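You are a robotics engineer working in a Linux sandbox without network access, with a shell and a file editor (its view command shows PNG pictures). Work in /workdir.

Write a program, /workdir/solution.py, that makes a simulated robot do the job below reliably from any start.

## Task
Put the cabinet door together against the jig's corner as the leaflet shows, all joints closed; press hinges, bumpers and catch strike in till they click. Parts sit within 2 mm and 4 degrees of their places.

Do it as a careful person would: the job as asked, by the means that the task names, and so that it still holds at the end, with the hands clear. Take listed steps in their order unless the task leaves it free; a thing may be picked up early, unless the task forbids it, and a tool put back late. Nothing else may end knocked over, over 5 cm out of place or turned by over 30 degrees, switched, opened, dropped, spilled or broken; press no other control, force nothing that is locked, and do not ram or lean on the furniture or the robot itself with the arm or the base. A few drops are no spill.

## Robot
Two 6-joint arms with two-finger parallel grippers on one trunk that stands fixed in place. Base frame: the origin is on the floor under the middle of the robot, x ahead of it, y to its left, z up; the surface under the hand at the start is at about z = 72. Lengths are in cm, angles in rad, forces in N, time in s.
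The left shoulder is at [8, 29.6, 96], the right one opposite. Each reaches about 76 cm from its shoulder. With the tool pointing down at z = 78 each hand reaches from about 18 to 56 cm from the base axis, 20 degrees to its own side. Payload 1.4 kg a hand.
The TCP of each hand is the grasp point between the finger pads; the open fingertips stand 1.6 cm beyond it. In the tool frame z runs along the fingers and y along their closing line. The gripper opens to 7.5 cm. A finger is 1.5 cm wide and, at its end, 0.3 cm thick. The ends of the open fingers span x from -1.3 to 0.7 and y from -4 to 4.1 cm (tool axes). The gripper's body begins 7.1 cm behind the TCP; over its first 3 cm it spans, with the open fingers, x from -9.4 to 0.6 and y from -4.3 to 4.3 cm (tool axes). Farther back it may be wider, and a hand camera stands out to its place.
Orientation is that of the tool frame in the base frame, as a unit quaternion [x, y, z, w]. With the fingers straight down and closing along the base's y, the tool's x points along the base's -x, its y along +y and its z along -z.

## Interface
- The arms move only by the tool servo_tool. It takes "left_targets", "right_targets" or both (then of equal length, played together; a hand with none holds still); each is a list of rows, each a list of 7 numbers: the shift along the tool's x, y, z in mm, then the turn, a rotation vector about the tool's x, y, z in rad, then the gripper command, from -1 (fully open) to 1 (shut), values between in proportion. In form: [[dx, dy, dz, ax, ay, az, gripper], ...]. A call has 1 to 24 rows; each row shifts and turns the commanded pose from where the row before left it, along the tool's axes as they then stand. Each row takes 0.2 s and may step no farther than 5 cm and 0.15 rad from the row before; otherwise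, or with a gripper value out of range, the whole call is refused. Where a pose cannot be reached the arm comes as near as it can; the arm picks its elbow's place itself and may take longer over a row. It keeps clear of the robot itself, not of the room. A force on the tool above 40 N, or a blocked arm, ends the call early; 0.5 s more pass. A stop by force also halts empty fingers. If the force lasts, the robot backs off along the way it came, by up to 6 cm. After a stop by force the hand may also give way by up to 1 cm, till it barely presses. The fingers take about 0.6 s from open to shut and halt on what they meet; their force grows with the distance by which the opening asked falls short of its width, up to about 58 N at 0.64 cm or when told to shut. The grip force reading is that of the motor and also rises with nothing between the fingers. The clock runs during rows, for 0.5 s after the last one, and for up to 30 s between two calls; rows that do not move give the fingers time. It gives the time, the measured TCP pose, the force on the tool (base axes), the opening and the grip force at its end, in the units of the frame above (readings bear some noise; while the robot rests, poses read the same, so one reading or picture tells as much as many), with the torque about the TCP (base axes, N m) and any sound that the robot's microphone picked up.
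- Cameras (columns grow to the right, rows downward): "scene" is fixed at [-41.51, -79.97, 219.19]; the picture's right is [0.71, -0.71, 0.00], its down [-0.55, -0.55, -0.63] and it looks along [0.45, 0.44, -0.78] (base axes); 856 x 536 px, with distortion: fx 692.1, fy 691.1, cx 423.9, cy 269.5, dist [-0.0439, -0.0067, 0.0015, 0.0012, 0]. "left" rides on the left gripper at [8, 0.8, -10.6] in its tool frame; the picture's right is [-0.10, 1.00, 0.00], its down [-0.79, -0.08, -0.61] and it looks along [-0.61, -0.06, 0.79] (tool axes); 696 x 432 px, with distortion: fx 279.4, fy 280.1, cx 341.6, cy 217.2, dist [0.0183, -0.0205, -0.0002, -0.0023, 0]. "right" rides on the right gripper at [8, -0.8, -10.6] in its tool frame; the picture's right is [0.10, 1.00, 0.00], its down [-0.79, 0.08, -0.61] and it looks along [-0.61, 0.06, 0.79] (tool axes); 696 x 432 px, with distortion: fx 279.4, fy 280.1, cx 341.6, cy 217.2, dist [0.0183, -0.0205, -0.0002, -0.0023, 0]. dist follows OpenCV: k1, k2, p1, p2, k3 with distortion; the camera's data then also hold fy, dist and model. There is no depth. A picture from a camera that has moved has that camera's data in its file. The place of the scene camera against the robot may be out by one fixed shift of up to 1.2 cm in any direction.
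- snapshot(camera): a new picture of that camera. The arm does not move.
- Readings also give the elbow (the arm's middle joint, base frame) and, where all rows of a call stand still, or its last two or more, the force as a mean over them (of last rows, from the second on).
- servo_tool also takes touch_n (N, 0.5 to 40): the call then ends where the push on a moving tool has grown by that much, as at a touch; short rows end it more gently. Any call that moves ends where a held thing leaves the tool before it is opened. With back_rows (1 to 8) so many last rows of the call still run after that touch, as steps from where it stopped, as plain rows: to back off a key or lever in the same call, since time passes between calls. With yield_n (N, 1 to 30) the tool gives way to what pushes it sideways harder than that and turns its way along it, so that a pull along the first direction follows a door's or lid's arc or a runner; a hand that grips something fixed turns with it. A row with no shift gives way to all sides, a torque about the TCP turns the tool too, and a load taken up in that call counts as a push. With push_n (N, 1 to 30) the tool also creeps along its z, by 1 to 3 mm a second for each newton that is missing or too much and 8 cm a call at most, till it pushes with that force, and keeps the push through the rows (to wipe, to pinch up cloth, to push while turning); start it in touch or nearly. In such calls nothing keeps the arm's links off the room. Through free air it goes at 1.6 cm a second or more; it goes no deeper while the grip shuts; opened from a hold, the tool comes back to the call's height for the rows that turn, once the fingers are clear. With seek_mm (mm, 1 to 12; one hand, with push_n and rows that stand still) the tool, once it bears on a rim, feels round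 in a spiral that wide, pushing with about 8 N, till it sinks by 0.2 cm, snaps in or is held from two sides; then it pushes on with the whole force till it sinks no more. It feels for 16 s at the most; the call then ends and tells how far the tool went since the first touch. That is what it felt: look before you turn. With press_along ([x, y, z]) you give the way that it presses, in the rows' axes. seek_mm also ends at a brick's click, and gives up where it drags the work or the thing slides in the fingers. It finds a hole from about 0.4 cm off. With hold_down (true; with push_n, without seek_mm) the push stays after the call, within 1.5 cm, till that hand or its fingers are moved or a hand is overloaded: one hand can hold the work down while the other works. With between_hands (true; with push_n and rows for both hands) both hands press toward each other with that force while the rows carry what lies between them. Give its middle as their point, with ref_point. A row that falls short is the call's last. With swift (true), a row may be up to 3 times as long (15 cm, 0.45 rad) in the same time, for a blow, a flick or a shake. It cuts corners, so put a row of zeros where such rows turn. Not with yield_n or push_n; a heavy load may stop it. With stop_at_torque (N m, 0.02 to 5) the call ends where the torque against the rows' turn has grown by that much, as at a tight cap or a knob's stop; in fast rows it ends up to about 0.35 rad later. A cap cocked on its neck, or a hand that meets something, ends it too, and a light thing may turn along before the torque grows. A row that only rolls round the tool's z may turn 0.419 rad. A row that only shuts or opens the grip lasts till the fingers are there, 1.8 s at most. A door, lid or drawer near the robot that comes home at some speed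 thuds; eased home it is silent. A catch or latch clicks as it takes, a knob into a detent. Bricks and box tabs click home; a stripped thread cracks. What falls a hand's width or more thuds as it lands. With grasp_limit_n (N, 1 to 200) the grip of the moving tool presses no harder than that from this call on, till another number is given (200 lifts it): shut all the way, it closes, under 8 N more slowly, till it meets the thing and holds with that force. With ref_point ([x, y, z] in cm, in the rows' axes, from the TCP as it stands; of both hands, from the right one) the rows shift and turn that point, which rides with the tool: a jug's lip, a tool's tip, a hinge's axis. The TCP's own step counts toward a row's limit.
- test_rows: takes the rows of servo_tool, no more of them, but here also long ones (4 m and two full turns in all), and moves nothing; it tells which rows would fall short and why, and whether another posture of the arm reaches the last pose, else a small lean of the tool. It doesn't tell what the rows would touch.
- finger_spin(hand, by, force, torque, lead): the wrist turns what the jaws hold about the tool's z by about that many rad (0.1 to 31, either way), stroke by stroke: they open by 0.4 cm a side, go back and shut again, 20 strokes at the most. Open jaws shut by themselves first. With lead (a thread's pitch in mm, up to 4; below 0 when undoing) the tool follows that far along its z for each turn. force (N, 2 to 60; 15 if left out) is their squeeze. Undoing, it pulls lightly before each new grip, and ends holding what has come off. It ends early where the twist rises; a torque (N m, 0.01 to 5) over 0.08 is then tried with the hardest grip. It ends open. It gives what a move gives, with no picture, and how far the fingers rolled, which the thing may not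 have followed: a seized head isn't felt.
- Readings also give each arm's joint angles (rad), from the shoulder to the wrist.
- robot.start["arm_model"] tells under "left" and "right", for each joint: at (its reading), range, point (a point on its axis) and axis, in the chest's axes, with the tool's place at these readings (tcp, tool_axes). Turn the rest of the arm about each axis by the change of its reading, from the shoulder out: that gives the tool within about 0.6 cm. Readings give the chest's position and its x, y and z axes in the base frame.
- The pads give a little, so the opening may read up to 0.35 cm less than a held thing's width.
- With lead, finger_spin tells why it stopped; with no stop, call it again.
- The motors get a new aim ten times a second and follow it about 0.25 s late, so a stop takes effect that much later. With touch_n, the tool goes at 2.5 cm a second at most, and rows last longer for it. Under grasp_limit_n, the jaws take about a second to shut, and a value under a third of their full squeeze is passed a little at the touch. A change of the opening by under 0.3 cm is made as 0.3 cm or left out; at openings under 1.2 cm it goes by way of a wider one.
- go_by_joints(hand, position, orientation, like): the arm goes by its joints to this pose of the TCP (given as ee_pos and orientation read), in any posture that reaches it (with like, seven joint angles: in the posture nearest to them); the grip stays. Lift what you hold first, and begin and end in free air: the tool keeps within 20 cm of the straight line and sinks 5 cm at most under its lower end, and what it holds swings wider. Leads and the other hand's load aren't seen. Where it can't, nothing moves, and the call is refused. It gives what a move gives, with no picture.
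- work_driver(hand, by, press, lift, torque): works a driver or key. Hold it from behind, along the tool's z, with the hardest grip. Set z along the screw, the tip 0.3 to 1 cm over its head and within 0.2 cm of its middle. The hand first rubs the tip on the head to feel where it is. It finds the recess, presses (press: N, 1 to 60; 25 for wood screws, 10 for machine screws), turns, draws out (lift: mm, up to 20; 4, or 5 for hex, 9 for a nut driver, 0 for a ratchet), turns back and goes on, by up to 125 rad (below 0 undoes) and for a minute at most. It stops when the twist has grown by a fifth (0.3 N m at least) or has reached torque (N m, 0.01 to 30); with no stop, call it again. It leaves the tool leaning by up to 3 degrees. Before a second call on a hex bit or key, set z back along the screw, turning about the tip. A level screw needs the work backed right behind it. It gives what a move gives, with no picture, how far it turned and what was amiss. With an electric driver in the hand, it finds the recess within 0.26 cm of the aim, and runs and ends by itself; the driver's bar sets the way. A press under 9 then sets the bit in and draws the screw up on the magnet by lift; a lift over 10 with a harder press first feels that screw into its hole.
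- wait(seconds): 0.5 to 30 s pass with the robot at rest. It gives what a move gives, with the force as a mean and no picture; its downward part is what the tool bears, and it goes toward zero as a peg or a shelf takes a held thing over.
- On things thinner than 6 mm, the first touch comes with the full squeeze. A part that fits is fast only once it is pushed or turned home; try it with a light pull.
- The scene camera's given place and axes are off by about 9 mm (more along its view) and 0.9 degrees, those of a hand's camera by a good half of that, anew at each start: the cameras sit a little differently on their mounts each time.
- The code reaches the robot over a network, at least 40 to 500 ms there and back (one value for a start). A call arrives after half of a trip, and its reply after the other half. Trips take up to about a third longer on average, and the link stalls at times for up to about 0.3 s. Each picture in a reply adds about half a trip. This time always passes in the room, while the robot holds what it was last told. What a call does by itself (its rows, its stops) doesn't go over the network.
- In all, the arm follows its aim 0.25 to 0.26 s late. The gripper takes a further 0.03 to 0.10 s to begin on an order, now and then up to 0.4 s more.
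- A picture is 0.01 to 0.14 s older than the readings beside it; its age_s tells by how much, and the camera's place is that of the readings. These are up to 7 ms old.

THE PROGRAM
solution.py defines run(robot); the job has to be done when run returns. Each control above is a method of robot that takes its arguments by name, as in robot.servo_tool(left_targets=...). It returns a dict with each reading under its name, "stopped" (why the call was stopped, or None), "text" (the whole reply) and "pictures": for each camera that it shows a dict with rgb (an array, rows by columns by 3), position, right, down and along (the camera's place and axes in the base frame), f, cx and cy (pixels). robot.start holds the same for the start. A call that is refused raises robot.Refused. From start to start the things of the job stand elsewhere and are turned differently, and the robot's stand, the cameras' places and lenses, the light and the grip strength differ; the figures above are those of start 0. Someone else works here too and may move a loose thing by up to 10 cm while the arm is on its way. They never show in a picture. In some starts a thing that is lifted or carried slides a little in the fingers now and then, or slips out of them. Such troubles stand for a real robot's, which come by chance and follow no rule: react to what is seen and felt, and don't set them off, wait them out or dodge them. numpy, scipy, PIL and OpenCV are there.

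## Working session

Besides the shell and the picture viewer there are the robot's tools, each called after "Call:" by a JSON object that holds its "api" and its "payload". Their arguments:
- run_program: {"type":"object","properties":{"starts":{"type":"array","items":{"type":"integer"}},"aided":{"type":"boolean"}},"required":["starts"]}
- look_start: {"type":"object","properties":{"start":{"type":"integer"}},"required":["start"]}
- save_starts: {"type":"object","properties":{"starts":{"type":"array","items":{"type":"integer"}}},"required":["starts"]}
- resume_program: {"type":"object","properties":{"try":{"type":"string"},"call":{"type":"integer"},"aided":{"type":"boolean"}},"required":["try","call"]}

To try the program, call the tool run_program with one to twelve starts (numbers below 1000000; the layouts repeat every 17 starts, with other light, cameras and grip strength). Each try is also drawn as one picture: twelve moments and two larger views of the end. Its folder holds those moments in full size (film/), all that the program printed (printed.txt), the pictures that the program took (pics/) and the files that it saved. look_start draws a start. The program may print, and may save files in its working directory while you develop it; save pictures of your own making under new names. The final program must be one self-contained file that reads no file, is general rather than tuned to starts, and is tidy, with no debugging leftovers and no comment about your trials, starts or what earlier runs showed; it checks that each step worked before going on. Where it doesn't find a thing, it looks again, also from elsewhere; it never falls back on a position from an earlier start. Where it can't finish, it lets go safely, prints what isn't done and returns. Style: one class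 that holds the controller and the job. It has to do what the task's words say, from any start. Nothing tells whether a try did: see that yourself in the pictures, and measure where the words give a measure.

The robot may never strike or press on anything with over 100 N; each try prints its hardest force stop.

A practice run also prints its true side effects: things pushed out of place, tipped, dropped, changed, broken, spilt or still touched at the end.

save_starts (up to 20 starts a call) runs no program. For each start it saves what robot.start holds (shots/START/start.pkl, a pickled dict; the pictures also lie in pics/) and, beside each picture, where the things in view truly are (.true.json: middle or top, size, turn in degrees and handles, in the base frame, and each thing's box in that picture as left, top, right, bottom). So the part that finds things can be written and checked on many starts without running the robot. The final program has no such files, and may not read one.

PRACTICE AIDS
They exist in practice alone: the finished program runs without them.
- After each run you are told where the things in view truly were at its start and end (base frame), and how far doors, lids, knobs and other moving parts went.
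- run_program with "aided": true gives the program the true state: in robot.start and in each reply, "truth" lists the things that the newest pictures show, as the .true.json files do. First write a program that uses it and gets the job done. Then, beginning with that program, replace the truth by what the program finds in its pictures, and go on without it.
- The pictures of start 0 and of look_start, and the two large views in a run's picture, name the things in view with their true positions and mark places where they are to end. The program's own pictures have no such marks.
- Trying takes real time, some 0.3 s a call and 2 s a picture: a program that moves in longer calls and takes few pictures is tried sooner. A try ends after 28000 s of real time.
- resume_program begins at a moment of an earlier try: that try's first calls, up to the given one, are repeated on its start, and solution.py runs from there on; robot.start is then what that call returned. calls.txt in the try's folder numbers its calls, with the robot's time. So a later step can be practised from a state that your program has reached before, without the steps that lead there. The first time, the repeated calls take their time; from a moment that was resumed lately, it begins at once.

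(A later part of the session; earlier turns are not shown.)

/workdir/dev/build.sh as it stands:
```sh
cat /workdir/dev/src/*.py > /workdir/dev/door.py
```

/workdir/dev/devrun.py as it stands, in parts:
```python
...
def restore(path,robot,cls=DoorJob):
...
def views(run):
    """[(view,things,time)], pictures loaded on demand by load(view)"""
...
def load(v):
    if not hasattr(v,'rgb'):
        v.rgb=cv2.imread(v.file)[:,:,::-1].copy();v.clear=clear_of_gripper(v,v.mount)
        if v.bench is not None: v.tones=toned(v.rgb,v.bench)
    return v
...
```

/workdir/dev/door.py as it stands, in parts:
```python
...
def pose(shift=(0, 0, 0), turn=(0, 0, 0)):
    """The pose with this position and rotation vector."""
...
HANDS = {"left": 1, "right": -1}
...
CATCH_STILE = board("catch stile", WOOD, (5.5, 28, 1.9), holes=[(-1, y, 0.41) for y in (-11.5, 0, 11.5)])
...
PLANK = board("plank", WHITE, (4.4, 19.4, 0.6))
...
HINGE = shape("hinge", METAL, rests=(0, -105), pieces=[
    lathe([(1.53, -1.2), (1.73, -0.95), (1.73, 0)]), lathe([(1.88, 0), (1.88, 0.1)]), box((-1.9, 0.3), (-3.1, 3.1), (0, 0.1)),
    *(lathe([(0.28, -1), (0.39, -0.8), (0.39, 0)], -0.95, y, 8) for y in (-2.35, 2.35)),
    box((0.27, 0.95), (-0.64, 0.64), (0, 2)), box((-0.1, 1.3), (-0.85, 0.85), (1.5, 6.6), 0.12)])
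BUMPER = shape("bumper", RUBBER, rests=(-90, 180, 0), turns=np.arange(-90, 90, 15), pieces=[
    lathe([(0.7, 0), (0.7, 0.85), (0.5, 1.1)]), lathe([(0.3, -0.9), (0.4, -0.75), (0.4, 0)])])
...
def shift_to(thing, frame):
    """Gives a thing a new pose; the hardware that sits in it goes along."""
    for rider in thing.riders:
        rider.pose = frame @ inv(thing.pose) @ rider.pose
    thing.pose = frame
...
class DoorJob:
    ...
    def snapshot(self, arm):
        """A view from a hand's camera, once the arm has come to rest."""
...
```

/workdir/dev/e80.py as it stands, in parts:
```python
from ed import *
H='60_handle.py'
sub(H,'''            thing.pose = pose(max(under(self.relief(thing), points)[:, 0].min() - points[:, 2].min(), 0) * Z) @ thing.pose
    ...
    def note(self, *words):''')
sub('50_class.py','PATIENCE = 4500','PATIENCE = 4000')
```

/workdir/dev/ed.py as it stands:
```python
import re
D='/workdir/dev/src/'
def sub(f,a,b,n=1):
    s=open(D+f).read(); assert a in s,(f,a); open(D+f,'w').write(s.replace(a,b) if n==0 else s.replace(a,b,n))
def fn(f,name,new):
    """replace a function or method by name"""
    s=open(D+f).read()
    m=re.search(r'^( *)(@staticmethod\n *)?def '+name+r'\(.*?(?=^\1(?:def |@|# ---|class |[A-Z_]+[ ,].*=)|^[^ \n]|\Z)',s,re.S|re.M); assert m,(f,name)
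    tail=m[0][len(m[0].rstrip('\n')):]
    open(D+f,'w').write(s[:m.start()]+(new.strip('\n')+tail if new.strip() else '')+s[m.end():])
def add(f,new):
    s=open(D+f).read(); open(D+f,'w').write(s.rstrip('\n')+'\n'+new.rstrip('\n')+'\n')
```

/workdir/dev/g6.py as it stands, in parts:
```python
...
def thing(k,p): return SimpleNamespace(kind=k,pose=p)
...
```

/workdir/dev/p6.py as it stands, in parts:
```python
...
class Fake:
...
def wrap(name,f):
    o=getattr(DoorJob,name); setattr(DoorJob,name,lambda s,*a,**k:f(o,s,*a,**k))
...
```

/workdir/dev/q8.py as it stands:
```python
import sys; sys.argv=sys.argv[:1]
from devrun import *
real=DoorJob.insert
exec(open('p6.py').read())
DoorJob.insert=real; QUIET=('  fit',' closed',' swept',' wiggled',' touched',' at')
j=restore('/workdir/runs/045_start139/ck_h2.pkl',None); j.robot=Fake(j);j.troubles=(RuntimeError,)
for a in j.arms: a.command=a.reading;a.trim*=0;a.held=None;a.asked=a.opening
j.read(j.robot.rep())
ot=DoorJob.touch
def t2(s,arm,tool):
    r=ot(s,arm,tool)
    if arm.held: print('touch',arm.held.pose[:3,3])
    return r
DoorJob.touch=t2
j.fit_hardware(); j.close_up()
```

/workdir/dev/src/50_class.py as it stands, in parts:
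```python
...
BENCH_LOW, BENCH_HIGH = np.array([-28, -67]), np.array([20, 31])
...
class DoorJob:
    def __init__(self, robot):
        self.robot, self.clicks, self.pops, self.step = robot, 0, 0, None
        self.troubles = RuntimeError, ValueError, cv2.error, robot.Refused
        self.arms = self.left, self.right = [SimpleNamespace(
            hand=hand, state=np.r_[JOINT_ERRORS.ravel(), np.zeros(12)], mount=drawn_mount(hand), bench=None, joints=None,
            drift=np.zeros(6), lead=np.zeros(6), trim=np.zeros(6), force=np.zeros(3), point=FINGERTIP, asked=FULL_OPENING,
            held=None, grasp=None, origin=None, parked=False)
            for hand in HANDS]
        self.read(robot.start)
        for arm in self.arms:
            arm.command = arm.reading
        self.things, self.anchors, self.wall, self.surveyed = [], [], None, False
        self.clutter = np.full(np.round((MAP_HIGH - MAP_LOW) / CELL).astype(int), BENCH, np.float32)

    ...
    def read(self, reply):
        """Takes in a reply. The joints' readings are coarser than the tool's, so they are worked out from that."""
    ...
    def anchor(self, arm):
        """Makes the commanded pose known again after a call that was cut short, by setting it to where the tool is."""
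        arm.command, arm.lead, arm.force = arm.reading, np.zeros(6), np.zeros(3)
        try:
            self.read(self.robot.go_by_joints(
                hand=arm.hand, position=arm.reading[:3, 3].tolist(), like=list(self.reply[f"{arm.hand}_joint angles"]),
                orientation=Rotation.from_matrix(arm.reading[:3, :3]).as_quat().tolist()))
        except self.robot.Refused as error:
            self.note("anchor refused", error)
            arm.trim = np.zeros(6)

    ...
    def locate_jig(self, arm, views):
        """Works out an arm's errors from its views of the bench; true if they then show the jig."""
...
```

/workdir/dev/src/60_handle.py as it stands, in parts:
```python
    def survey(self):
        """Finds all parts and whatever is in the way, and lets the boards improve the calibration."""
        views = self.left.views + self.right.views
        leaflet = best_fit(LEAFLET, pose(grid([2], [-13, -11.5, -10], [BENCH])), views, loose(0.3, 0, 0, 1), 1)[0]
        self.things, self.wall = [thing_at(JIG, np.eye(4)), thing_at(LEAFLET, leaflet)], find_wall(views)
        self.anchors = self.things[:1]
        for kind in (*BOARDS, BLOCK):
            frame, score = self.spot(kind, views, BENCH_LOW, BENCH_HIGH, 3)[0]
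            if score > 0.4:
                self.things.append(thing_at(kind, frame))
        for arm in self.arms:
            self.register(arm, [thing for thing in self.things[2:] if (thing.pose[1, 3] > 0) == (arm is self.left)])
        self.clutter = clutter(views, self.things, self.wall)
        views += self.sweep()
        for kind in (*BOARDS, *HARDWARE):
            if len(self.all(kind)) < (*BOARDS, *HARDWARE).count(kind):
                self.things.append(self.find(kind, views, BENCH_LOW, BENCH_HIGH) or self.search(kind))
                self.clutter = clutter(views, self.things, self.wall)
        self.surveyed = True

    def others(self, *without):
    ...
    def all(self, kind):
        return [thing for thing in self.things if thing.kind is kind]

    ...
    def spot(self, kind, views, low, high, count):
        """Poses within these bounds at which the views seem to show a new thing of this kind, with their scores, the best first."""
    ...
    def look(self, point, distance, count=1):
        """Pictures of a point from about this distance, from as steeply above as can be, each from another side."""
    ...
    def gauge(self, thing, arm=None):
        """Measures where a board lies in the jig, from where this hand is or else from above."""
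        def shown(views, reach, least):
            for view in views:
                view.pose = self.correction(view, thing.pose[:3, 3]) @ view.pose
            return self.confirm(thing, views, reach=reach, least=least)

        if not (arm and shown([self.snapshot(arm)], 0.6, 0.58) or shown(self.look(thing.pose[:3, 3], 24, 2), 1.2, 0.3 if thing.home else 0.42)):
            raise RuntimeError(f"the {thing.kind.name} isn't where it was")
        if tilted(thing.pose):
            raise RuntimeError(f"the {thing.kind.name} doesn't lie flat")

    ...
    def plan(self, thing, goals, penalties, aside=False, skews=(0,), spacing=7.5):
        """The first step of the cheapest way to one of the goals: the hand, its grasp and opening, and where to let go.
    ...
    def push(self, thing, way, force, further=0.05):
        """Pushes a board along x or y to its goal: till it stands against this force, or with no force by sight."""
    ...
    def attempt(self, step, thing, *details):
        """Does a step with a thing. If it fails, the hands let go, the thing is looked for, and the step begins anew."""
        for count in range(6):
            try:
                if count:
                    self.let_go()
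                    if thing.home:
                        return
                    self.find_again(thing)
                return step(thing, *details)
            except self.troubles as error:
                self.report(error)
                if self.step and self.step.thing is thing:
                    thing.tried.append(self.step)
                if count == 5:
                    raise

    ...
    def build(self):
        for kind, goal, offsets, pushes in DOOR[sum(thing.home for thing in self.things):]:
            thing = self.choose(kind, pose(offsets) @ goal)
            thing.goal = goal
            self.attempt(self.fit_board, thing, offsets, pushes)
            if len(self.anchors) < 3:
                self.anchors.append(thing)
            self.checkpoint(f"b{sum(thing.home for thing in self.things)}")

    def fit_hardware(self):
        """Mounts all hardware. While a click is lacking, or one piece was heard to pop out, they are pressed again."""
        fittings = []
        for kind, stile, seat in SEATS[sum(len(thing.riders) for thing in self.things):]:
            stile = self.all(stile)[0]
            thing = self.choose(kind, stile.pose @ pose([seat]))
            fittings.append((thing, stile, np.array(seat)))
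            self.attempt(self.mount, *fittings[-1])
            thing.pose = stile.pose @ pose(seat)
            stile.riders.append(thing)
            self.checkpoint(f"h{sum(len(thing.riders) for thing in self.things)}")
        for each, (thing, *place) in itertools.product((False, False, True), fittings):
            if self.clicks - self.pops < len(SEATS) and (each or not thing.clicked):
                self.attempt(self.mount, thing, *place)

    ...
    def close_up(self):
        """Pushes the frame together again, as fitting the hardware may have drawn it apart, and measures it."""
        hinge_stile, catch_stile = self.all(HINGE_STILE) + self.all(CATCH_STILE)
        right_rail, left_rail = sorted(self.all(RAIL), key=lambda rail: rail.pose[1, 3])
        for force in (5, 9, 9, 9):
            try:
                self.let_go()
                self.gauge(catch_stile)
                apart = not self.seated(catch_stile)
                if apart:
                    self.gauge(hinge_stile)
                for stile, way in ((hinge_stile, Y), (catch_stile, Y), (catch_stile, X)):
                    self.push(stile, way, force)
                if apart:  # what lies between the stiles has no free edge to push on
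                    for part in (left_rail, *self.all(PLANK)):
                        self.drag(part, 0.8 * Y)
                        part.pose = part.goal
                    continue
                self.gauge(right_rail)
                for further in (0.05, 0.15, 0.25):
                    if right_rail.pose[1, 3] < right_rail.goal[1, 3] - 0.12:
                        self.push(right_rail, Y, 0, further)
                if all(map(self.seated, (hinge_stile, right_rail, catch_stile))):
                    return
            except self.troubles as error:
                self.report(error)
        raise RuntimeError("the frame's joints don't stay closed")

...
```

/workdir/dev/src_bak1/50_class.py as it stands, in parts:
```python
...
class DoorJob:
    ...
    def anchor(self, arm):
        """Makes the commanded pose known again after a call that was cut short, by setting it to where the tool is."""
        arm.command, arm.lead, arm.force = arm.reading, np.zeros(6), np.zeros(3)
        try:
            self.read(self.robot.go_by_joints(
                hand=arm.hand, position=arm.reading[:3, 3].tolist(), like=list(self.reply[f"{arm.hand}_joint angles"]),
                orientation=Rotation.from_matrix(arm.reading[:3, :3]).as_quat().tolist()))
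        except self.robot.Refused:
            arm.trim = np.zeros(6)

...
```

```bash
cd /workdir/dev; cat > e81.py <<'E'
from ed import *
H='60_handle.py'
sub(H,'''        self.surveyed = True
''','''        self.surveyed, self.left.views, self.right.views = True, [], []
''')
sub('50_class.py','''held=None, grasp=None, origin=None, parked=False)
            for hand in HANDS]''','''held=None, grasp=None, origin=None, parked=False, views=[], prior=None, information=None) for hand in HANDS]''')
E
python3 e81.py; sh build.sh; cat > strip.py <<'E'
"""door.py -> tidy.py"""
import ast,re
s=open('/workdir/dev/door.py').read()
def rep(a,b):
    global s
    assert s.count(a)==1,(s.count(a),a); s=s.replace(a,b)
L=s.split('\n');cut=set()
for n in ast.walk(ast.parse(s)):
    if isinstance(n,ast.Expr) and isinstance(n.value,ast.Call) and isinstance(n.value.func,ast.Attribute) and n.value.func.attr in('note','checkpoint'):
        cut|=set(range(n.lineno-1,n.end_lineno))
    if isinstance(n,ast.FunctionDef) and n.name in('note','checkpoint'):
        cut|=set(range(n.lineno-1,n.end_lineno+1))
s='\n'.join(l for i,l in enumerate(L) if i not in cut)
rep('DOOR[sum(thing.home for thing in self.things):]','DOOR')
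rep('SEATS[sum(len(thing.riders) for thing in self.things):]','SEATS')
rep('except self.robot.Refused as error:','except self.robot.Refused:')
s=re.sub(r'\n+(# -{64} )',r'\n\n\n\1',s)
open('/workdir/dev/tidy.py','w').write(s)
t=ast.parse(s)
# names that are set and never read, and names defined and never used
for f in ast.walk(t):
    if isinstance(f,ast.FunctionDef):
        st={n.id for n in ast.walk(f) if isinstance(n,ast.Name) and isinstance(n.ctx,ast.Store)}|{a.arg for a in f.args.args}
        ld={n.id for n in ast.walk(f) if isinstance(n,ast.Name) and isinstance(n.ctx,ast.Load)}
        if st-ld-{'_'}: print('unused in',f.name,st-ld-{'_'})
names=[n.name for n in ast.walk(t) if isinstance(n,ast.FunctionDef)]+[m.id for n in t.body if isinstance(n,ast.Assign) for x in n.targets for m in ast.walk(x) if isinstance(m,ast.Name)]
print('never used',[n for n in names if len(re.findall(r'\b'+n+r'\b',s))<2 and n!='__init__'])
attrs={n.attr for n in ast.walk(t) if isinstance(n,ast.Attribute) and isinstance(n.ctx,ast.Load)}
kw={k.arg for n in ast.walk(t) if isinstance(n,ast.Call) and getattr(n.func,'id','')=='SimpleNamespace' for k in n.keywords if k.arg}|{n.attr for n in ast.walk(t) if isinstance(n,ast.Attribute) and isinstance(n.ctx,ast.Store)}
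print('attributes never read',kw-attrs)
print('lines',s.count('\n'),'longest',max(map(len,s.split('\n'))),'over 140:',sum(len(l)>140 for l in s.split('\n')),'prints',s.count('print('))
E
python3 strip.py; cat p6.py; cat src/30_find.py | sed -n 1,135p
```

```text
unused in commands {'self', 'target'}
unused in locate_jig {'self'}
unused in check_hold {'self'}
unused in hover {'self'}
never used []
attributes never read set()
lines 2351 longest 144 over 140: 1 prints 8
# whole job on a kinematic fake robot: plans and routes
from p2 import *
import door as D
D.FRICTION[:]=0; D.marks_seen=lambda *a:1
class Fake:
    class Refused(Exception): pass
    def __init__(s,j):
        s.j=j;s.t=0;s.n=0;s.p={a.hand:a.reading for a in j.arms};s.o={a.hand:a.opening for a in j.arms};s.w={};s.heard=''
    def rep(s):
        r=dict(stopped=None,time=s.t,text=s.heard);s.heard='';s.n+=1;s.t+=.3
        for h,p in s.p.items():
            r[h+'_ee_pos']=p[:3,3];r[h+'_orientation']=Rotation.from_matrix(p[:3,:3]).as_quat();r[h+'_joint angles']=np.insert(inverse(h,p),2,0);r[h+'_opening']=s.o[h];r[h+'_ft_force']=0
        return r
    def servo_tool(s,**kw):
        for h in HANDS:
            rows=kw.get(h+'_targets')
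            if rows is None: continue
            for r in np.array(rows):
                assert length(r[:3])<=50 and length(r[3:6])<=.15
                s.p[h]=s.p[h]@pose(r[:3]/10,r[3:6])
                if slack(inverse(h,s.p[h]))<0: print('   !!UNREACH',h,inverse(h,s.p[h]))
            s.o[h]=(1-r[6])/2*7.5
            if s.o[h]<.01: s.o[h]=s.w.get(h,0)
            else: s.w.pop(h,0) if not s.picking else 0
            n=len(rows)
        s.t+=.5+.2*n
        return s.rep()
    picking=False
    def wait(s,seconds): s.t+=seconds; return s.rep()
    def go_by_joints(s,**k): return s.rep()
QUIET=('  fit',' closed',' in hand',' put',' at',' touched',' swept',' wiggled',' press',' pushed','  short','SEATED',' ground',' dragged',' jab',' push')
DoorJob.note=lambda s,*w:0 if w[0].startswith(QUIET) else print('  [%.0f]'%s.robot.t,*w)
DoorJob.snapshot=lambda s,a:(s.robot.wait(1.5),SimpleNamespace(pose=np.eye(4)))[1]
DoorJob.refit=lambda s,t,*a,**k:t.pose
DoorJob.correction=lambda s,*a:np.eye(4)
DoorJob.find_again=lambda s,t:s.look(t.pose[:3,3],24,2)
def wrap(name,f):
    o=getattr(DoorJob,name); setattr(DoorJob,name,lambda s,*a,**k:f(o,s,*a,**k))
def pick(o,s,t,step):
    s.robot.w[step.arm.hand]=step.width-.1; s.robot.picking=True
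    try: return o(s,t,step)
    finally: s.robot.picking=False
wrap('pick',pick)
def touch(o,s,arm,tool): s.descend(arm,tool,1); return 0
wrap('touch',touch)
def push(o,s,t,way,force):
    p=t.pose;o(s,t,way,force); d=(t.goal-p)[:3,3]; shift_to(t,pose(d*way+way[0]*d*Z)@p)
wrap('push',push)
def drag(o,s,t,sh): p=t.pose;print('   DRAG',sh);o(s,t,sh);t.pose=pose(sh)@p
wrap('drag',drag)
def insert(o,s,step,stile,seat):
    p=stile.pose;s.travel(step.arm,s.hover(step.arm,step.release@step.arm.grasp,3));s.descend(step.arm,step.release@step.arm.grasp,1)
wrap('insert',insert)
def bear(o,s,arm,tool):
    give=np.abs(bearing(arm,forward(arm.hand,joints_for(arm,tool)),Z)/STIFFNESS).max(); print('     static %.0f N'%(.16/give),'q3 %.2f'%arm.joints[2])
    s.clicks+=not arm.held
wrap('bear_down',bear)
oroute=D.route
def route(arm,relief,goal,load):
    t0=time.time();way=oroute(arm,relief,goal,load); dt=time.time()-t0
    path=np.concatenate([between(arm,*p,np.linspace(0,1,25)) for p in zip(way,way[1:])])
    r=room(arm,relief,path,arm.opening,load,0,True); away=length(twist_between(np.array([arm.tool,goal])[:,None],path)*np.repeat([1,12],3)).min(0)
    bad=np.minimum(.45,.2*away-.3)-r
    if bad.max()>0.25 or dt>4: print('     ROUTE',arm.hand,'short %.2f at %d/%d away %.1f room %.2f'%(bad.max(),bad.argmax(),len(path),away[bad.argmax()],r[bad.argmax()]),arm.tool[:3,3],goal[:3,3],'dt %.1f'%dt,'held' if arm.held else '')
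    return way
D.route=route
REAL={int(f.split('start')[1].split('/')[0])%17:f for f in sorted(glob.glob('/workdir/runs/0[345][0-9]_start*/ck_clear.pkl')) if f.split('/')[3]>='037'}
REAL={**{int(f[9:-4]):f for f in glob.glob('cache/cal*.pkl')},**{k:f for k,f in REAL.items() if f.split('/')[3]>='040'}}
for i in map(int,sys.argv[1:]):
    if i in REAL: j=restore(REAL[i],None)
    else:
        j=synth(i,False); j.clutter[(j.clutter<4)]=BENCH; j.anchors=j.things[:1]
        if len(j.all(PLANK))<3: j.things.append(thing_at(PLANK,pose([-15,15,-.3])))
        for t in j.things: t.home=False
    print('layout',i,CORN[i],'real' if i in REAL else '',flush=True); t0=time.time()
    j.robot=Fake(j);j.troubles=(RuntimeError,)
    for a in j.arms: a.command=a.reading;a.trim*=0;a.held=None;a.asked=a.opening
    j.read(j.robot.rep())
    try:
        j.clear_jig(); j.build(); j.fit_hardware(); j.close_up()
        for a in j.arms: j.park(a)
    except RuntimeError as e: print('FAIL',e)
    print('cpu %.0f'%(time.time()-t0),'calls',j.robot.n,'t %.0f'%j.robot.t,flush=True)
# ---------------------------------------------------------------- finding parts

CELL, MAP_LOW, MAP_HIGH = 0.125, np.array([-40, -90]), np.array([30, 50])


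def under(relief, points):
    """What a map of the bench holds under these points."""
    cells = np.clip(np.round((points[..., :2] - MAP_LOW) / CELL).astype(int), 0, np.array(relief.shape[:2]) - 1)
    return relief[cells[..., 0], cells[..., 1]]


def overhead(views, colour, points):
    """The likeness to a material at these points, as a mean over the views; the nearer ones count more."""
    total, weights = np.zeros((2, *points.shape[:-1]), np.float32)
    for view in views:
        spots, seen = project(view, points)
        weight = 1 / ((points[seen] - np.float32(view.pose[:3, 3])) ** 2).sum(1)
        total[seen] += weight * likeness(sample(view.tones, spots[seen]), colour)
        weights[seen] += weight
    return total / (weights + 1e-5)


def footprint(image, low, cell, pieces, value=1):
    """Fills in the plan of convex pieces on a map that begins at low."""
    for piece in pieces:
        outline = cv2.convexHull(np.round((piece[:, 1::-1] - low[::-1]) / cell * 16).astype(np.int32))
        cv2.fillConvexPoly(image, outline, value, shift=4)
    return image


def placed(kind, frame):
    return [apply(frame, piece) for piece in kind.pieces]


def standing_out(likely, plan):
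    """For each place of the plan on the map, how much likelier its inside is than a band round it."""
    band = cv2.dilate(plan, np.ones((3, 3)), iterations=4) - plan
    return cv2.matchTemplate(likely, plan / plan.sum() - band / band.sum(), cv2.TM_CCORR)


def lying(kind, count):
    """The ways that a part can lie with its middle over the origin, at so many headings."""
    frames = []
    for rest in kind.rests:
        upright_and_round = len(kind.turns) > 2 and abs(rest[2, 2]) > 0.9
        centred = pose(-apply(rest, [kind.middle])[0] * (X + Y)) @ rest
        frames += list(turned(Z, np.linspace(0, 360, 1 if upright_and_round else count, False)) @ centred)
    return np.array(frames)


def proposals(kind, views, low, high, ground, count, unmasked=()):
    """Rough poses on the ground, the best first, at which the kind's plan stands out from its surroundings.

    Given the views unmasked too, the plan may lie partly over known things of its own material.
    """
    radius = length(kind.points - kind.middle).max()
    cell = np.clip(radius / 25, 0.15, 0.3)
    size = int(radius / cell) + 8
    points = plane(low - size * cell, high + size * cell, cell, 0)
    points[..., 2] = under(ground, points)
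    height = 2 * kind.half[2] if kind.rims is not None else min(np.ptp(kind.points[:, 0]) / 2, 1.3)
    likely, alike = (overhead(some, kind.colour, points + np.float32(height * Z)) for some in (views, unmasked))
    likely[points[..., 2] > 3.5] = 0
    points = points[size:-size, size:-size]
    frames = lying(kind, int(8 * radius) + 4)
    best, which = np.full(points.shape[:2], -1.0), np.zeros(points.shape[:2], int)
    for index, frame in enumerate(frames):
        pieces = placed(kind, frame)[:1 if kind.rims is not None else None]
        plan = footprint(np.zeros((2 * size + 1,) * 2, np.float32), np.full(2, -size * cell), cell, pieces)
        score = standing_out(likely, plan)
        if unmasked:
            score += 2 * (score > 0.12) * cv2.matchTemplate(alike, plan / plan.sum(), cv2.TM_CCORR)
        which[score > best] = index
        best = np.maximum(best, score)
    found = []
    for _ in range(count):
        at = np.unravel_index(best.argmax(), best.shape)
        found.append(pose(points[at]) @ frames[which[at]])
        best[length(points - points[at]) < max(2, np.ptp(kind.points[:, :2], axis=0).min())] = -1
    return found


def best_views(views, kind, frame, count=4):
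    """The views that show the most of a part, and the largest."""
    def worth(view):
        return project(view, apply(frame, kind.points))[1].mean() ** 2 / length(view.pose[:3, 3] - frame[:3, 3])

    return sorted(views, key=worth, reverse=True)[:count]


def in_front(piece):
    """The part of a convex piece, given in a camera's frame, that lies before the camera."""
    near, far = piece[piece[:, 2] <= 2, None], piece[piece[:, 2] > 2]
    return np.concatenate([far, *near + (far - near) * (2 - near[..., 2:]) / (far - near)[..., 2:]])


def masked(view, pieces):
    """The view with these convex pieces left out of what it shows clearly."""
    back = inv(view.pose)
    local = [in_front(piece) for piece in (apply(back, piece) for piece in pieces) if piece[:, 2].max() > 2]
    return SimpleNamespace(**{**vars(view), "clear": paint(view.clear.copy(), view, local, 0, margin=2)})


def zoomed(view, spot, cell, size):
    """The part of a view round a spot, so many pixels either way, at about so many cm a pixel."""
    scale = length(view.pose[:3, 3] - spot) / view.lens[0, 0] / cell
    corner = size - scale * pixels(view, apply(inv(view.pose), [spot]))[0]
    warp = np.array([[scale, 0, corner[0]], [0, scale, corner[1]], [0, 0, 1]])
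    tones, clear = (cv2.warpAffine(image, warp[:2], (2 * size + 1,) * 2) for image in (view.tones, view.clear))
    return SimpleNamespace(pose=view.pose, lens=warp @ view.lens, distortion=view.distortion, tones=tones, clear=clear)


def overlaps(kind, frames, shifts, views):
    """For each pose and each shift of it, from 0 to 1: how nearly the outline covers a patch of its material and no more."""
    spot = apply(frames[0], [kind.middle])[0]
    cell = max(0.09, length(kind.points - kind.middle).max() / 22)
    size, spare = 40, int(1.5 * length(shifts).max() / cell) + 2
    total, weights = np.zeros((2, len(frames), len(shifts)))
    for view in views:
        patch = zoomed(view, spot, cell, size + spare)
        clear = patch.clear.astype(np.float32)
        likely = likeness(patch.tones, kind.colour) * clear
        at = pixels(patch, apply(inv(view.pose), spot + shifts)) - size
        for i, frame in enumerate(frames):
            inside = paint(np.zeros_like(clear), patch, placed(kind, inv(view.pose) @ frame), 1)[spare:-spare, spare:-spare]
            band = cv2.dilate(inside, np.ones((3, 3)), iterations=5) - inside
            hit, stray, seen = (cv2.matchTemplate(image, part, cv2.TM_CCORR) / (inside.sum() + 1)
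                                for image, part in ((likely, inside), (likely, band), (clear, inside)))
            ratio = hit / (stray + 0.8 * seen + 0.2)
            total[i] += sample(seen * (ratio + cv2.dilate(ratio, np.ones((3, 3)))) / 2, at)
            weights[i] += sample(seen, at)
    return np.maximum(total, 0) / np.maximum(weights, 0.5)


def likely_poses(kind, views, guess, reach):
```

```bash
cd /workdir/dev; cat > q9.py <<'E'
import sys; RUNS=sys.argv[1:]; sys.argv=sys.argv[:1]
from devrun import *
exec(open('p6.py').read())
for r in RUNS:
    j=restore(f'/workdir/runs/{r}/ck_h5.pkl',None); j.robot=Fake(j);j.troubles=(RuntimeError,)
    for a in j.arms: a.command=a.reading;a.trim*=0;a.held=None;a.asked=a.opening
    j.read(j.robot.rep())
    c=j.all(CATCH_STILE)[0]; shift_to(c,pose([-.8,-.8,0])@c.goal)
    print(r,flush=True)
    try: j.close_up(); print('done t',j.robot.t)
    except RuntimeError as e: print('FAIL',e)
E
(python3 q9.py 048_start150 048_start151 048_start152 048_start153 048_start155 048_start156 047_start141 047_start144 > o1.txt 2>&1 & python3 q9.py 048_start157 048_start158 048_start159 047_start146 047_start148 047_start149 047_start145 045_start77 > o2.txt 2>&1; wait); cat o1.txt o2.txt | grep -v DRAG | cut -c1-140 | sed 's/  */ /g' | awk '/fingertips/{printf "%s:%s ",$3,$NF; next}{print}'
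```

```text
048_start150
0:3.8 0:3.5 0:3.3 0:3.3 done t 320.50000000000097
048_start151
0:4.0 0:3.5 0:3.5 0:3.3 done t 317.1000000000009
048_start152
0:3.9 0:3.4 0:3.4 0:3.5 done t 344.7000000000011
048_start153
0:3.8 0:3.5 0:3.3 0:3.4 done t 343.30000000000115
048_start155
0:7.2 0:3.4 0:3.3 0:3.8 done t 389.50000000000125
048_start156
0:3.8 0:3.6 0:3.4 0:9.1  ROUTE right short 0.70 at 0/75 away 0.0 room -1.00 [ -3.704 -22.989 7.751] [ -4.964 -17.794 12.178] dt 0.3 
done t 366.30000000000115
047_start141
0:3.5 0:3.5 0:3.3 0:3.5 done t 321.300000000001
047_start144
0:3.5 0:3.4 0:3.3 0:3.5 done t 312.90000000000094
048_start157
1:7.1 1:3.9 1:3.9 1:3.6 done t 318.50000000000097
048_start158
0:3.5 0:3.5 0:3.3 0:3.5 done t 323.500000000001
048_start159
0:3.9 0:3.8 0:3.4 0:3.8 done t 322.5000000000009
047_start146
0:3.8 0:3.4 0:3.3 0:3.4 done t 318.300000000001
047_start148
0:3.9 0:3.5 0:3.4 0:3.5 done t 321.100000000001
047_start149
0:3.9 0:3.5 0:3.3 0:3.4 done t 322.90000000000094
047_start145
0:3.6 0:3.5 0:3.3 0:3.3 done t 322.90000000000106
045_start77
0:3.6 0:3.5 0:3.5 0:3.3 done t 324.10000000000105
```

```bash
cd /workdir/dev; sed -n '147,226p;238,248p;274,290p' src/30_find.py; sed -n '1,27p;83,117p;136,167p;182,190p' src/40_plan.py
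```

```text
def marks_seen(kind, frame, views):
    """From -1 to 1, how much darker a board's marks look than their mirror images across its long axis."""
    if not len(kind.marks):
        return 0
    spots, contrasts = apply(frame, [kind.marks, kind.marks * (2 * (kind.lengthwise + Z) - 1)]), [0]
    for view in views:
        pixel, seen = project(view, spots)
        dark, light = sample(view.tones, pixel)[..., 0] + 1.0
        contrasts += list(((light - dark) / (light + dark))[seen.all(0)])
    return np.mean(np.clip(4 * np.array(contrasts), -1, 1))


def head_seen(frame, views):
    """From 0 to 1, how well the shading of the strike's head suits this pose: its top is even, unlike its side or its peg."""
    peg_up, spreads = frame[2, 2] < -0.5, []
    face = lathe([(radius, 0 if peg_up else 1) for radius in (0.1, 0.3, 0.5)], sides=12)
    plane_terms = face * (X + Y) + Z
    for view in views:
        spots, seen = project(view, apply(frame, face))
        if seen.all() and unit(view.pose[:3, 3] - frame[:3, 3]) @ frame[:3, 2] * (-1 if peg_up else 1) > 0.45:
            light = sample(view.tones, spots)[:, 0] + 10.0
            spreads.append((light - plane_terms @ linalg.lstsq(plane_terms, light)[0]).std() / light.mean())
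    return np.interp(np.mean(spreads or 0), [0.035, 0.11], [0, 1] if peg_up else [1, 0])


def find_jig(views):
    """The jig's pose in the frame of the views, by its dark plate."""
    best, middle = (-1, None), pose([13.25, 15.25, 0])
    for level in (71.8, 72.6, 73.4):
        points = plane([5, -45], [80, 60], 0.3, level)
        likely = np.pad(overhead(views, PLATE, points), 80)
        for frame in turned(Z, np.arange(-30, 31, 2)) @ middle:
            plan, low = np.zeros((161, 161), np.float32), np.full(2, -24)
            footprint(plan, low, 0.3, [apply(frame, box((-26.5, 0), (-30.5, 0), (0, 0)))])
            score = standing_out(likely, footprint(plan, low, 0.3, apply(frame, STRIPS), 0))
            if score.max() > best[0]:
                best = score.max(), pose(points.reshape(-1, 3)[score.argmax()]) @ frame
    return best_fit(JIG, pose(grid(*[[-0.4, 0.4]] * 3)) @ best[1], views, loose(1, 0.6, 0, 2), 0.8)


def find_wall(views):
    """The x at which the bench ends."""
    points = plane([5, -62], [40, 30], 0.25, BENCH)
    return points[(np.percentile(overhead(views, TABLE, points), 85, axis=1) > 0.5).sum(), 0, 0]


def wall_pieces(wall):
    return [grid([wall], [y, y + 10], [BENCH, 10, 30]) for y in range(-120, 70, 10)]


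def clutter(views, things, wall):
    """A height map of whatever dark or metal stands on the bench: what no two pictures see past."""
    points = plane(MAP_LOW, MAP_HIGH, 2 * CELL, BENCH)
    inside = (points[..., 0] > -28) & (points[..., 0] < wall - 0.8) & (points[..., 1] < 30)
    white = [piece for thing in things if thing.kind.colour == WHITE for piece in placed(thing.kind, thing.pose)]
    verdicts = []
    for view in views:
        solid = np.maximum(likeness(view.tones, METAL), likeness(view.tones, RUBBER)) > 0.4
        verdicts.append(np.where(solid, masked(view, white + wall_pieces(wall)).clear, 2 * view.clear))
    heights = np.full(inside.shape, BENCH, np.float32)
    for level in np.arange(0.2, 12, 0.5):
        column = np.float32(points[inside] * [1, 1, 0] + level * Z)
        votes = np.array([sample(verdict, project(view, column)[0], cv2.INTER_NEAREST) * project(view, column)[1]
                          for view, verdict in zip(views, verdicts)])
        solid, free = (votes == 1).sum(0), (votes == 2).sum(0)
        inside[inside] = (solid >= 2) & (free < np.maximum(2, solid / 3))
        heights[inside] = level + 0.5
    # Low specks, and blobs that lie mostly on known things, are screws, glare or those things themselves.
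    known = footprint(np.zeros(inside.shape, np.uint8), MAP_LOW, 2 * CELL,
                      [piece for thing in things for piece in placed(thing.kind, thing.pose)])
    blobs, count = ndimage.label(ndimage.binary_dilation(heights > BENCH, iterations=2))
    labels = np.arange(count + 1)
    false = (ndimage.mean(cv2.dilate(known, np.ones((13, 13))), blobs, labels) > 0.5) | (ndimage.maximum(heights, blobs, labels) < 2)
    heights[false[blobs] | ndimage.binary_dilation(known, iterations=3)] = BENCH
    # What is tall near the wall leans on it, as the leaflets do.
    heights[np.logical_or.accumulate((heights > 12) & (points[..., 0] > wall - 17))] = 30
    heights[points[..., 0] > wall] = 60
    return heights.repeat(2, 0).repeat(2, 1)


def freedom_of(kind, frame):
    """How a part's pose may differ from the way that it was taken to lie."""
    if kind.rims is None:
        return loose(0.6, 0.3, 5, 10) if kind is HINGE else loose(0.5, 0.1, 0, 15)
    return loose(0.6, 0.4, 8, 3) if kind is PLANK or tilted(frame) else loose(0.6, 0, 0, 4)


def viewing_distance(kind):
    return 18 + length(kind.points).max() / 2


def exposed(thing, relief):
    """The thing's kind without those rims that lie against or under something else, and those pieces that are in a hole."""
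    kind = SimpleNamespace(**vars(thing.kind))
    if kind.rims is not None:
        points = apply(thing.pose, kind.rims[:, 0])
        kind.rims = kind.rims[points[:, 2] > under(relief, points)[:, 2] + 0.1]
    elif thing.home:
        kind.pieces = [piece for piece in kind.pieces if piece[:, 2].max() > 0]
    return kind
# ---------------------------------------------------------------- room to move

RADII = np.array([0, 0.125, 0.25, 0.5, 1, 2], np.float32)
ATTITUDES = aimed(0, 0, 0, *grid(np.arange(-180, 180, 15), np.arange(-45, 61, 15), np.arange(-45, 46, 15)).T)
FLAT_ATTITUDES = aimed(0, 0, 0, *grid(np.arange(-180, 180, 10), [-15, 0, 15], [-67, -60, -53, 53, 60, 67]).T)


def raise_map(heights, thing):
    """Raises a height map to the thing's upper faces."""
    for piece, faces in zip(placed(thing.kind, thing.pose), thing.kind.faces):
        first, last = (np.clip((ends[:2] - MAP_LOW) / CELL + 1, 0, heights.shape).astype(int)
                       for ends in (piece.min(0) - CELL, piece.max(0)))
        patch = heights[first[0]:last[0], first[1]:last[1]]
        faces = faces @ inv(thing.pose)
        slopes = np.where(faces[:, 2] < 0, np.minimum(faces[:, 2], -1e-3), np.maximum(faces[:, 2], 1e-3))
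        places = MAP_LOW + CELL * grid(*map(np.arange, first, last))
        levels = -(places @ faces[:, :2].T + faces[:, 3] - 0.02) / slopes
        top, bottom = levels[:, slopes > 0].min(1), levels[:, slopes < 0].max(1)
        np.maximum(patch, np.where(top >= bottom, top - 0.02, BENCH).reshape(patch.shape), out=patch, casting="unsafe")


def grown(heights):
    """The height map with everything on it made wider by each of RADII."""
    discs = [cv2.getStructuringElement(cv2.MORPH_ELLIPSE, (2 * round(radius / CELL) + 1,) * 2) for radius in RADII]
    return np.stack([cv2.dilate(heights, disc) for disc in discs], -1)


def to_ease(arm, points):
    """The level shifts that bring points to the distance from the shoulder at which the arm works best."""
    to_shoulder = ((base_of(arm) @ forward(arm.hand, arm.joints)[0])[:3, 3] - points) * (X + Y)
    return to_shoulder - 36 * unit(to_shoulder)


def route(arm, relief, goal, load):
    """The lowest way through free air to the goal, as poses to go to in turn."""
    ends = np.array([arm.tool, goal])
    least_slack = min(0.04, slack(joints_for(arm, ends)).min() - 0.02)

    def distance(start, end):
        return length(twist_between(start, end) * np.repeat([1, 12], 3))

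    def shortfall(stops):
        path = np.concatenate([between(arm, *leg, np.linspace(0, 1, int(distance(*leg)) + 2)) for leg in zip(stops, stops[1:])])
        wanted = np.minimum(0.45, 0.2 * distance(ends[:, None], path).min(0) - 0.3)
        return (np.maximum(wanted - room(arm, relief, path, arm.opening, load, least_slack, in_flight=True), 0) ** 2).sum()

    ways = [[arm.tool, goal]]
    for back, up in sorted(grid([0, 3, 7, 12, 20], [0, 2, 4, 7, 11, 16, 22]).tolist(), key=sum)[1:]:
        rises = np.maximum(ends[:, 2, 3].min() + up - ends[:, 2, 3], 0)
        joints = joints_for(arm, pose(to_ease(arm, ends[:, :3, 3]) * back / 20 + np.outer(rises, Z)) @ ends)
        ways.append([arm.tool, *tool_for(arm, np.clip(joints, *LIMITS + [[0.05], [-0.05]])), goal])
    costs = list(itertools.takewhile(bool, map(shortfall, ways)))
    return ways[len(costs) if len(costs) < len(ways) else np.argmin(costs + np.linspace(0, 0.01, len(ways)))]


# ---------------------------------------------------------------- grasps

def lowest(tools, opening=0):
    """How far the fingers reach down from the TCP."""
    return (finger_points(opening).reshape(-1, 3) @ np.swapaxes(tools[..., :3, :3], -1, -2))[..., 2].min(-1)


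def under_pads(tools, points):
    """How far inside the fingers' outline these points lie, seen along the closing line."""
    x, _, z = np.moveaxis(apply(inv(tools), points), -1, 0)
    return np.min([1.6 - z, FINGER_FRONT - x, x - np.interp(z, FINGER[::-1, 0], FINGER[::-1, 1])], 0)


def end_on(middle, headings, depths, shifts):
    """Tool poses that close along a part's axis. They come from these headings, to these depths past the axis."""
    heading, flip, depth, shift = grid(headings, [0, 180], depths, shifts).T
    return (pose(middle * Z) @ turned(Z, heading) @ turned(Y, -90) @ turned(Z, 90 + flip)
            @ pose(np.outer(depth - 1.6, Z) + np.outer(shift + 0.2, X)))


def cup_grasps(headings):
    """Grasps across the rim of a hinge's cup and the pin next to it, clear of the foot of the arm."""
    tools = end_on(-0.55, headings, np.arange(-0.9, 0.7, 0.25), np.arange(-2.25, 2.3, 0.25))
    rim_cover = under_pads(tools, lathe([(1.45, 0)], sides=48)).max(1)
    pin_cover = under_pads(tools, [[-0.95, -2.35, 0], [-0.95, 2.35, 0]]).max(1)
    foot = -under_pads(tools, grid([0.27, 0.6, 0.95], [-0.64, 0, 0.64], [0])).max(1)
    margin = np.minimum(foot, np.maximum(rim_cover, pin_cover + 0.15) + 0.5 * np.clip(np.minimum(rim_cover, pin_cover), -0.2, 0.3))
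    return tools[margin > 0.35], 2 / margin[margin > 0.35], 1.25


def head_grasps(kind, pitches):
    """The same for the round head of a bumper or the strike; the more of its side the pads cover, the better."""
    radius, height = kind.pieces[0][16, ::2]
    flip, pitch, depth, shift = grid([0, 180], pitches, [0.15, 0.3, 0.5], [-0.25, 0, 0.25]).T
    tools = pose(height / 2 * Z) @ aimed(0, 0, 0, flip, pitch) @ pose(np.outer(depth - 1.6, Z) + np.outer(shift + 0.16, X))
    cover = np.clip(0.5 + under_pads(tools, np.linspace(0, height, 9)[:, None] * Z) / 0.5, 0, 1).mean(1)
    return tools[cover > 0.55], 8 * (1 - cover[cover > 0.55]), 2 * radius


def outline(kind):
    """Points all round a thing, close enough together to check its room by."""
    if kind.rims is None:
        return kind.points[::3]
    counts = np.ceil(kind.half[:2] * 1.5).astype(int) + 1
    bottom = grid(*(np.linspace(-half, half, count) for half, count in zip(kind.half, counts)), [-kind.half[2]])
    return np.concatenate([kind.points, bottom[(np.abs(bottom[:, :2]) > kind.half[:2] - 0.01).any(1)]])
```

```bash
cd /workdir/dev; cat > q10.py <<'E'
import sys; RUNS=sys.argv[1:]; sys.argv=sys.argv[:1]
from devrun import *
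exec(open('p6.py').read())
QUIET=()
def go(o,s,arm,goal): print('    go',arm.hand,arm.tool[:3,3],'->',goal[:3,3],goal[:3,2]); o(s,arm,goal)
wrap('go',go)
j=restore(f'/workdir/runs/048_start156/ck_h5.pkl',None); j.robot=Fake(j);j.troubles=(RuntimeError,)
for a in j.arms: a.command=a.reading;a.trim*=0;a.held=None;a.asked=a.opening
j.read(j.robot.rep())
c=j.all(CATCH_STILE)[0]; shift_to(c,pose([-.8,-.8,0])@c.goal)
j.close_up()
E
python3 q10.py | cut -c1-150 | sed 's/  */ /g' | grep -B8 -A3 ROUTE; cat > th1.py <<'E'
import sys,time,os
import numpy as np,cv2
if len(sys.argv)>1: cv2.setNumThreads(1)
import pickle,io
import tidy
from tidy import *
import importlib; sys.modules['door']=tidy
env=os.environ.get('OPENBLAS_NUM_THREADS'); n=cv2.getNumThreads()
from devrun import *
cv2.setNumThreads(n)
V=[load(v) for v in views('048_start150')[:26]]
j=restore('/workdir/runs/048_start150/ck_cal.pkl',None)
t0=time.process_time();w0=time.time()
a=j.left; own=[v for v in V[4:] if v.hand=='left']
j.locate_jig(a,own); j.reply=j.reply
print('threads',env,n,'locate cpu %.1f wall %.1f'%(time.process_time()-t0,time.time()-w0))
t0=time.process_time();w0=time.time()
for k in (PLANK,HINGE,BUMPER):
    t=j.all(k)[0]; j.plan(t,pose([[-9,-16,1]]),np.zeros(1))
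j.spot(PLANK,own,BENCH_LOW,BENCH_HIGH,3)
print('plan cpu %.1f wall %.1f'%(time.process_time()-t0,time.time()-w0))
E
python3 th1.py; OPENBLAS_NUM_THREADS=1 python3 th1.py 1
```

```text
 go left [-20.111 -13.893 13.011] -> [-20.21 -13.931 13.006] [ 0. 0. -1.]
 [241] SEATED catch stile [0. 0. 0. 0. 0. 0.]
 [241] SEATED catch stile [0. 0. 0. 0. 0. 0.]
 [241] push hinge stile [0. 1. 0.] right cost 5.5 tool [ 0.308 0.185 -0.933] [-0.933 0.25 -0.259] aside 0 travel 0.00
 go left [-20.387 -14.064 13.005] -> [-35.164 30.954 19.378] [ 0.007 0.002 -1. ]
 go right [-33.454 -68.454 20.177] -> [ -2.964 -29.396 5.008] [ 0.308 0.185 -0.933]
 [260] pushed [-0.609 5.976 1.751 0.155 -0.023 0.085]
 go right [ -3.704 -22.989 7.751] -> [ -4.964 -17.794 12.178] [ 0.185 0.308 -0.933]
 ROUTE right short 0.70 at 0/75 away 0.0 room -1.00 [ -3.704 -22.989 7.751] [ -4.964 -17.794 12.178] dt 0.3 
 go right [ -4.827 -18.02 12.179] -> [ -5.715 -23.091 8.293] [ 0.25 0.75 -0.612]
 [278] push catch stile [0. 1. 0.] right cost 2.9 tool [ 0.129 0.224 -0.966] [-0.866 0.5 -0. ] aside 0 travel 0.00
 go right [ -5.838 -22.869 8.287] -> [-20.384 -29.569 4.915] [ 0.129 0.224 -0.966]
threads None 2 locate cpu 4.3 wall 4.0
plan cpu 7.1 wall 6.1
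threads 1 1 locate cpu 4.4 wall 4.4
plan cpu 5.7 wall 5.8
```

```bash
cd /workdir/dev; cat > e82.py <<'E'
from ed import *
H='60_handle.py'
sub(H,'for force in (5, 9, 9, 9):','for force in (5, 7.5, 7.5, 7.5):')
sub(H,'''                for stile, way in ((hinge_stile, Y), (catch_stile, Y), (catch_stile, X)):
                    self.push(stile, way, force)
''','''                self.push(hinge_stile, Y, 5)
                self.push(catch_stile, Y, 5)
                self.push(catch_stile, X, force)
''')
sub(H,'''        except self.troubles as error:
            missing =''','''        except Exception as error:
            missing =''')
sub(H,'''        if not (arm and shown([self.snapshot(arm)], 0.6, 0.58) or shown(self.look(thing.pose[:3, 3], 24, 2), 1.2, 0.3 if thing.home else 0.42)):
''','''        if not (arm and shown([self.snapshot(arm)], 0.6, 0.58)
                or shown(self.look(thing.pose[:3, 3], 24, 2), 1.2, 0.3 if thing.home else 0.42)):
''')
E
python3 e82.py; sh build.sh; python3 strip.py; grep -n "print(" tidy.py | grep -v footprint; diff door.py tidy.py | grep '^>' ; grep -n -B3 -A3 "def report" tidy.py; python3 - <<'E'
import re
s=open('/workdir/dev/tidy.py').read()
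print([m.start() for m in re.finditer(r'\n\n\n\n',s)], len(re.findall(r'\n\n\n    def ',s)), len(re.findall(r'[^\n]\n    def ',s)), len(re.findall(r' +\n',s)))
E
cp tidy.py door.py; (python3 p6.py 3 7 > o1.txt 2>&1 & (python3 p6.py 2; python3 q8.py; python3 q9.py 048_start155) > o2.txt 2>&1; wait); sh build.sh; grep -v "static" o1.txt o2.txt | cut -c1-160 | tail -50
```

```text
unused in commands {'self', 'target'}
unused in locate_jig {'self'}
unused in check_hold {'self'}
unused in hover {'self'}
never used []
attributes never read set()
lines 2353 longest 140 over 140: 0 prints 8
1669:        print(f"After {self.reply['time']:.0f} s a step has failed: {error}.")
2339:            print("The door is together, and its hardware has clicked in.")
2345:            print(f"Not done: {error}. Still to be fitted: {', '.join(missing) or 'nothing'}.")
> 
> 
> 
> 
> 
> 
> 
> 
> 
> 
>         except self.robot.Refused:
>         for kind, goal, offsets, pushes in DOOR:
>         for kind, stile, seat in SEATS:
1665-        if tilted(thing.pose):
1666-            raise RuntimeError(f"the {thing.kind.name} doesn't lie flat")
1667-
1668:    def report(self, error):
1669-        print(f"After {self.reply['time']:.0f} s a step has failed: {error}.")
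1670-
1671-    # ------------------------------------------------------------ carrying
[] 0 2 0
o1.txt:layout 3 (61.4, 18.8) real
o1.txt:   DRAG [-3.5  0.   0. ]
o1.txt:cpu 80 calls 676 t 1582
o1.txt:layout 7 (51.4, 13.8) real
o1.txt:cpu 80 calls 725 t 1671
o2.txt:layout 2 (56.4, 18.8) real
o2.txt:cpu 83 calls 643 t 1471
o2.txt:Traceback (most recent call last):
o2.txt:  File "/workdir/dev/q8.py", line 15, in <module>
o2.txt:    j.fit_hardware(); j.close_up()
o2.txt:    ~~~~~~~~~~~~~~^^
o2.txt:  File "/workdir/dev/door.py", line 2274, in fit_hardware
o2.txt:    thing = self.choose(kind, stile.pose @ pose([seat]))
o2.txt:  File "/workdir/dev/door.py", line 2201, in choose
o2.txt:    return min(things, key=effort) if len(things) > 1 else things[0]
o2.txt:                                                           ~~~~~~^^^
o2.txt:IndexError: list index out of range
o2.txt:048_start155
o2.txt:   DRAG [0.  0.8 0. ]
o2.txt:   DRAG [0.  0.8 0. ]
o2.txt:   DRAG [0.  0.8 0. ]
o2.txt:   DRAG [0.  0.8 0. ]
o2.txt:done t 385.50000000000136
```

```bash
cd /workdir/dev; cp tidy.py door.py; sed 's/045_start139\/ck_h2/048_start154\/ck_b7/' q8.py > q11.py; python3 q11.py 2>&1 | cut -c1-140 | tail -22; sh build.sh; cp tidy.py ../solution.py; cp -r src src_bak19; cp tidy.py tidy_C.py; cd ..; python3 -c "import solution; print(solution.run)"; rm -rf __pycache__; df -h /workdir | tail -1
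```

```text
touch [-3.121 -6.237  3.097]
     static 13 N q3 0.93
     static 24 N q3 0.77
touch [-14.005 -55.404   1.26 ]
touch [ -4.003 -37.      0.599]
touch [ -3.304 -22.736   3.099]
     static 22 N q3 0.89
     static 23 N q3 0.95
   DRAG [-5.  0.  0.]
touch [-21.953 -12.792   2.699]
     static 27 N q3 1.42
touch [-21.503   6.701   0.1  ]
touch [-21.952  -3.712   2.8  ]
     static 40 N q3 2.08
touch [-14.007 -18.608   1.921]
touch [-21.254 -24.102   2.798]
     static 33 N q3 1.94
<function run at 0x7f50baf20040>
/dev/vda        252G  8.2G   73G  11% /
```

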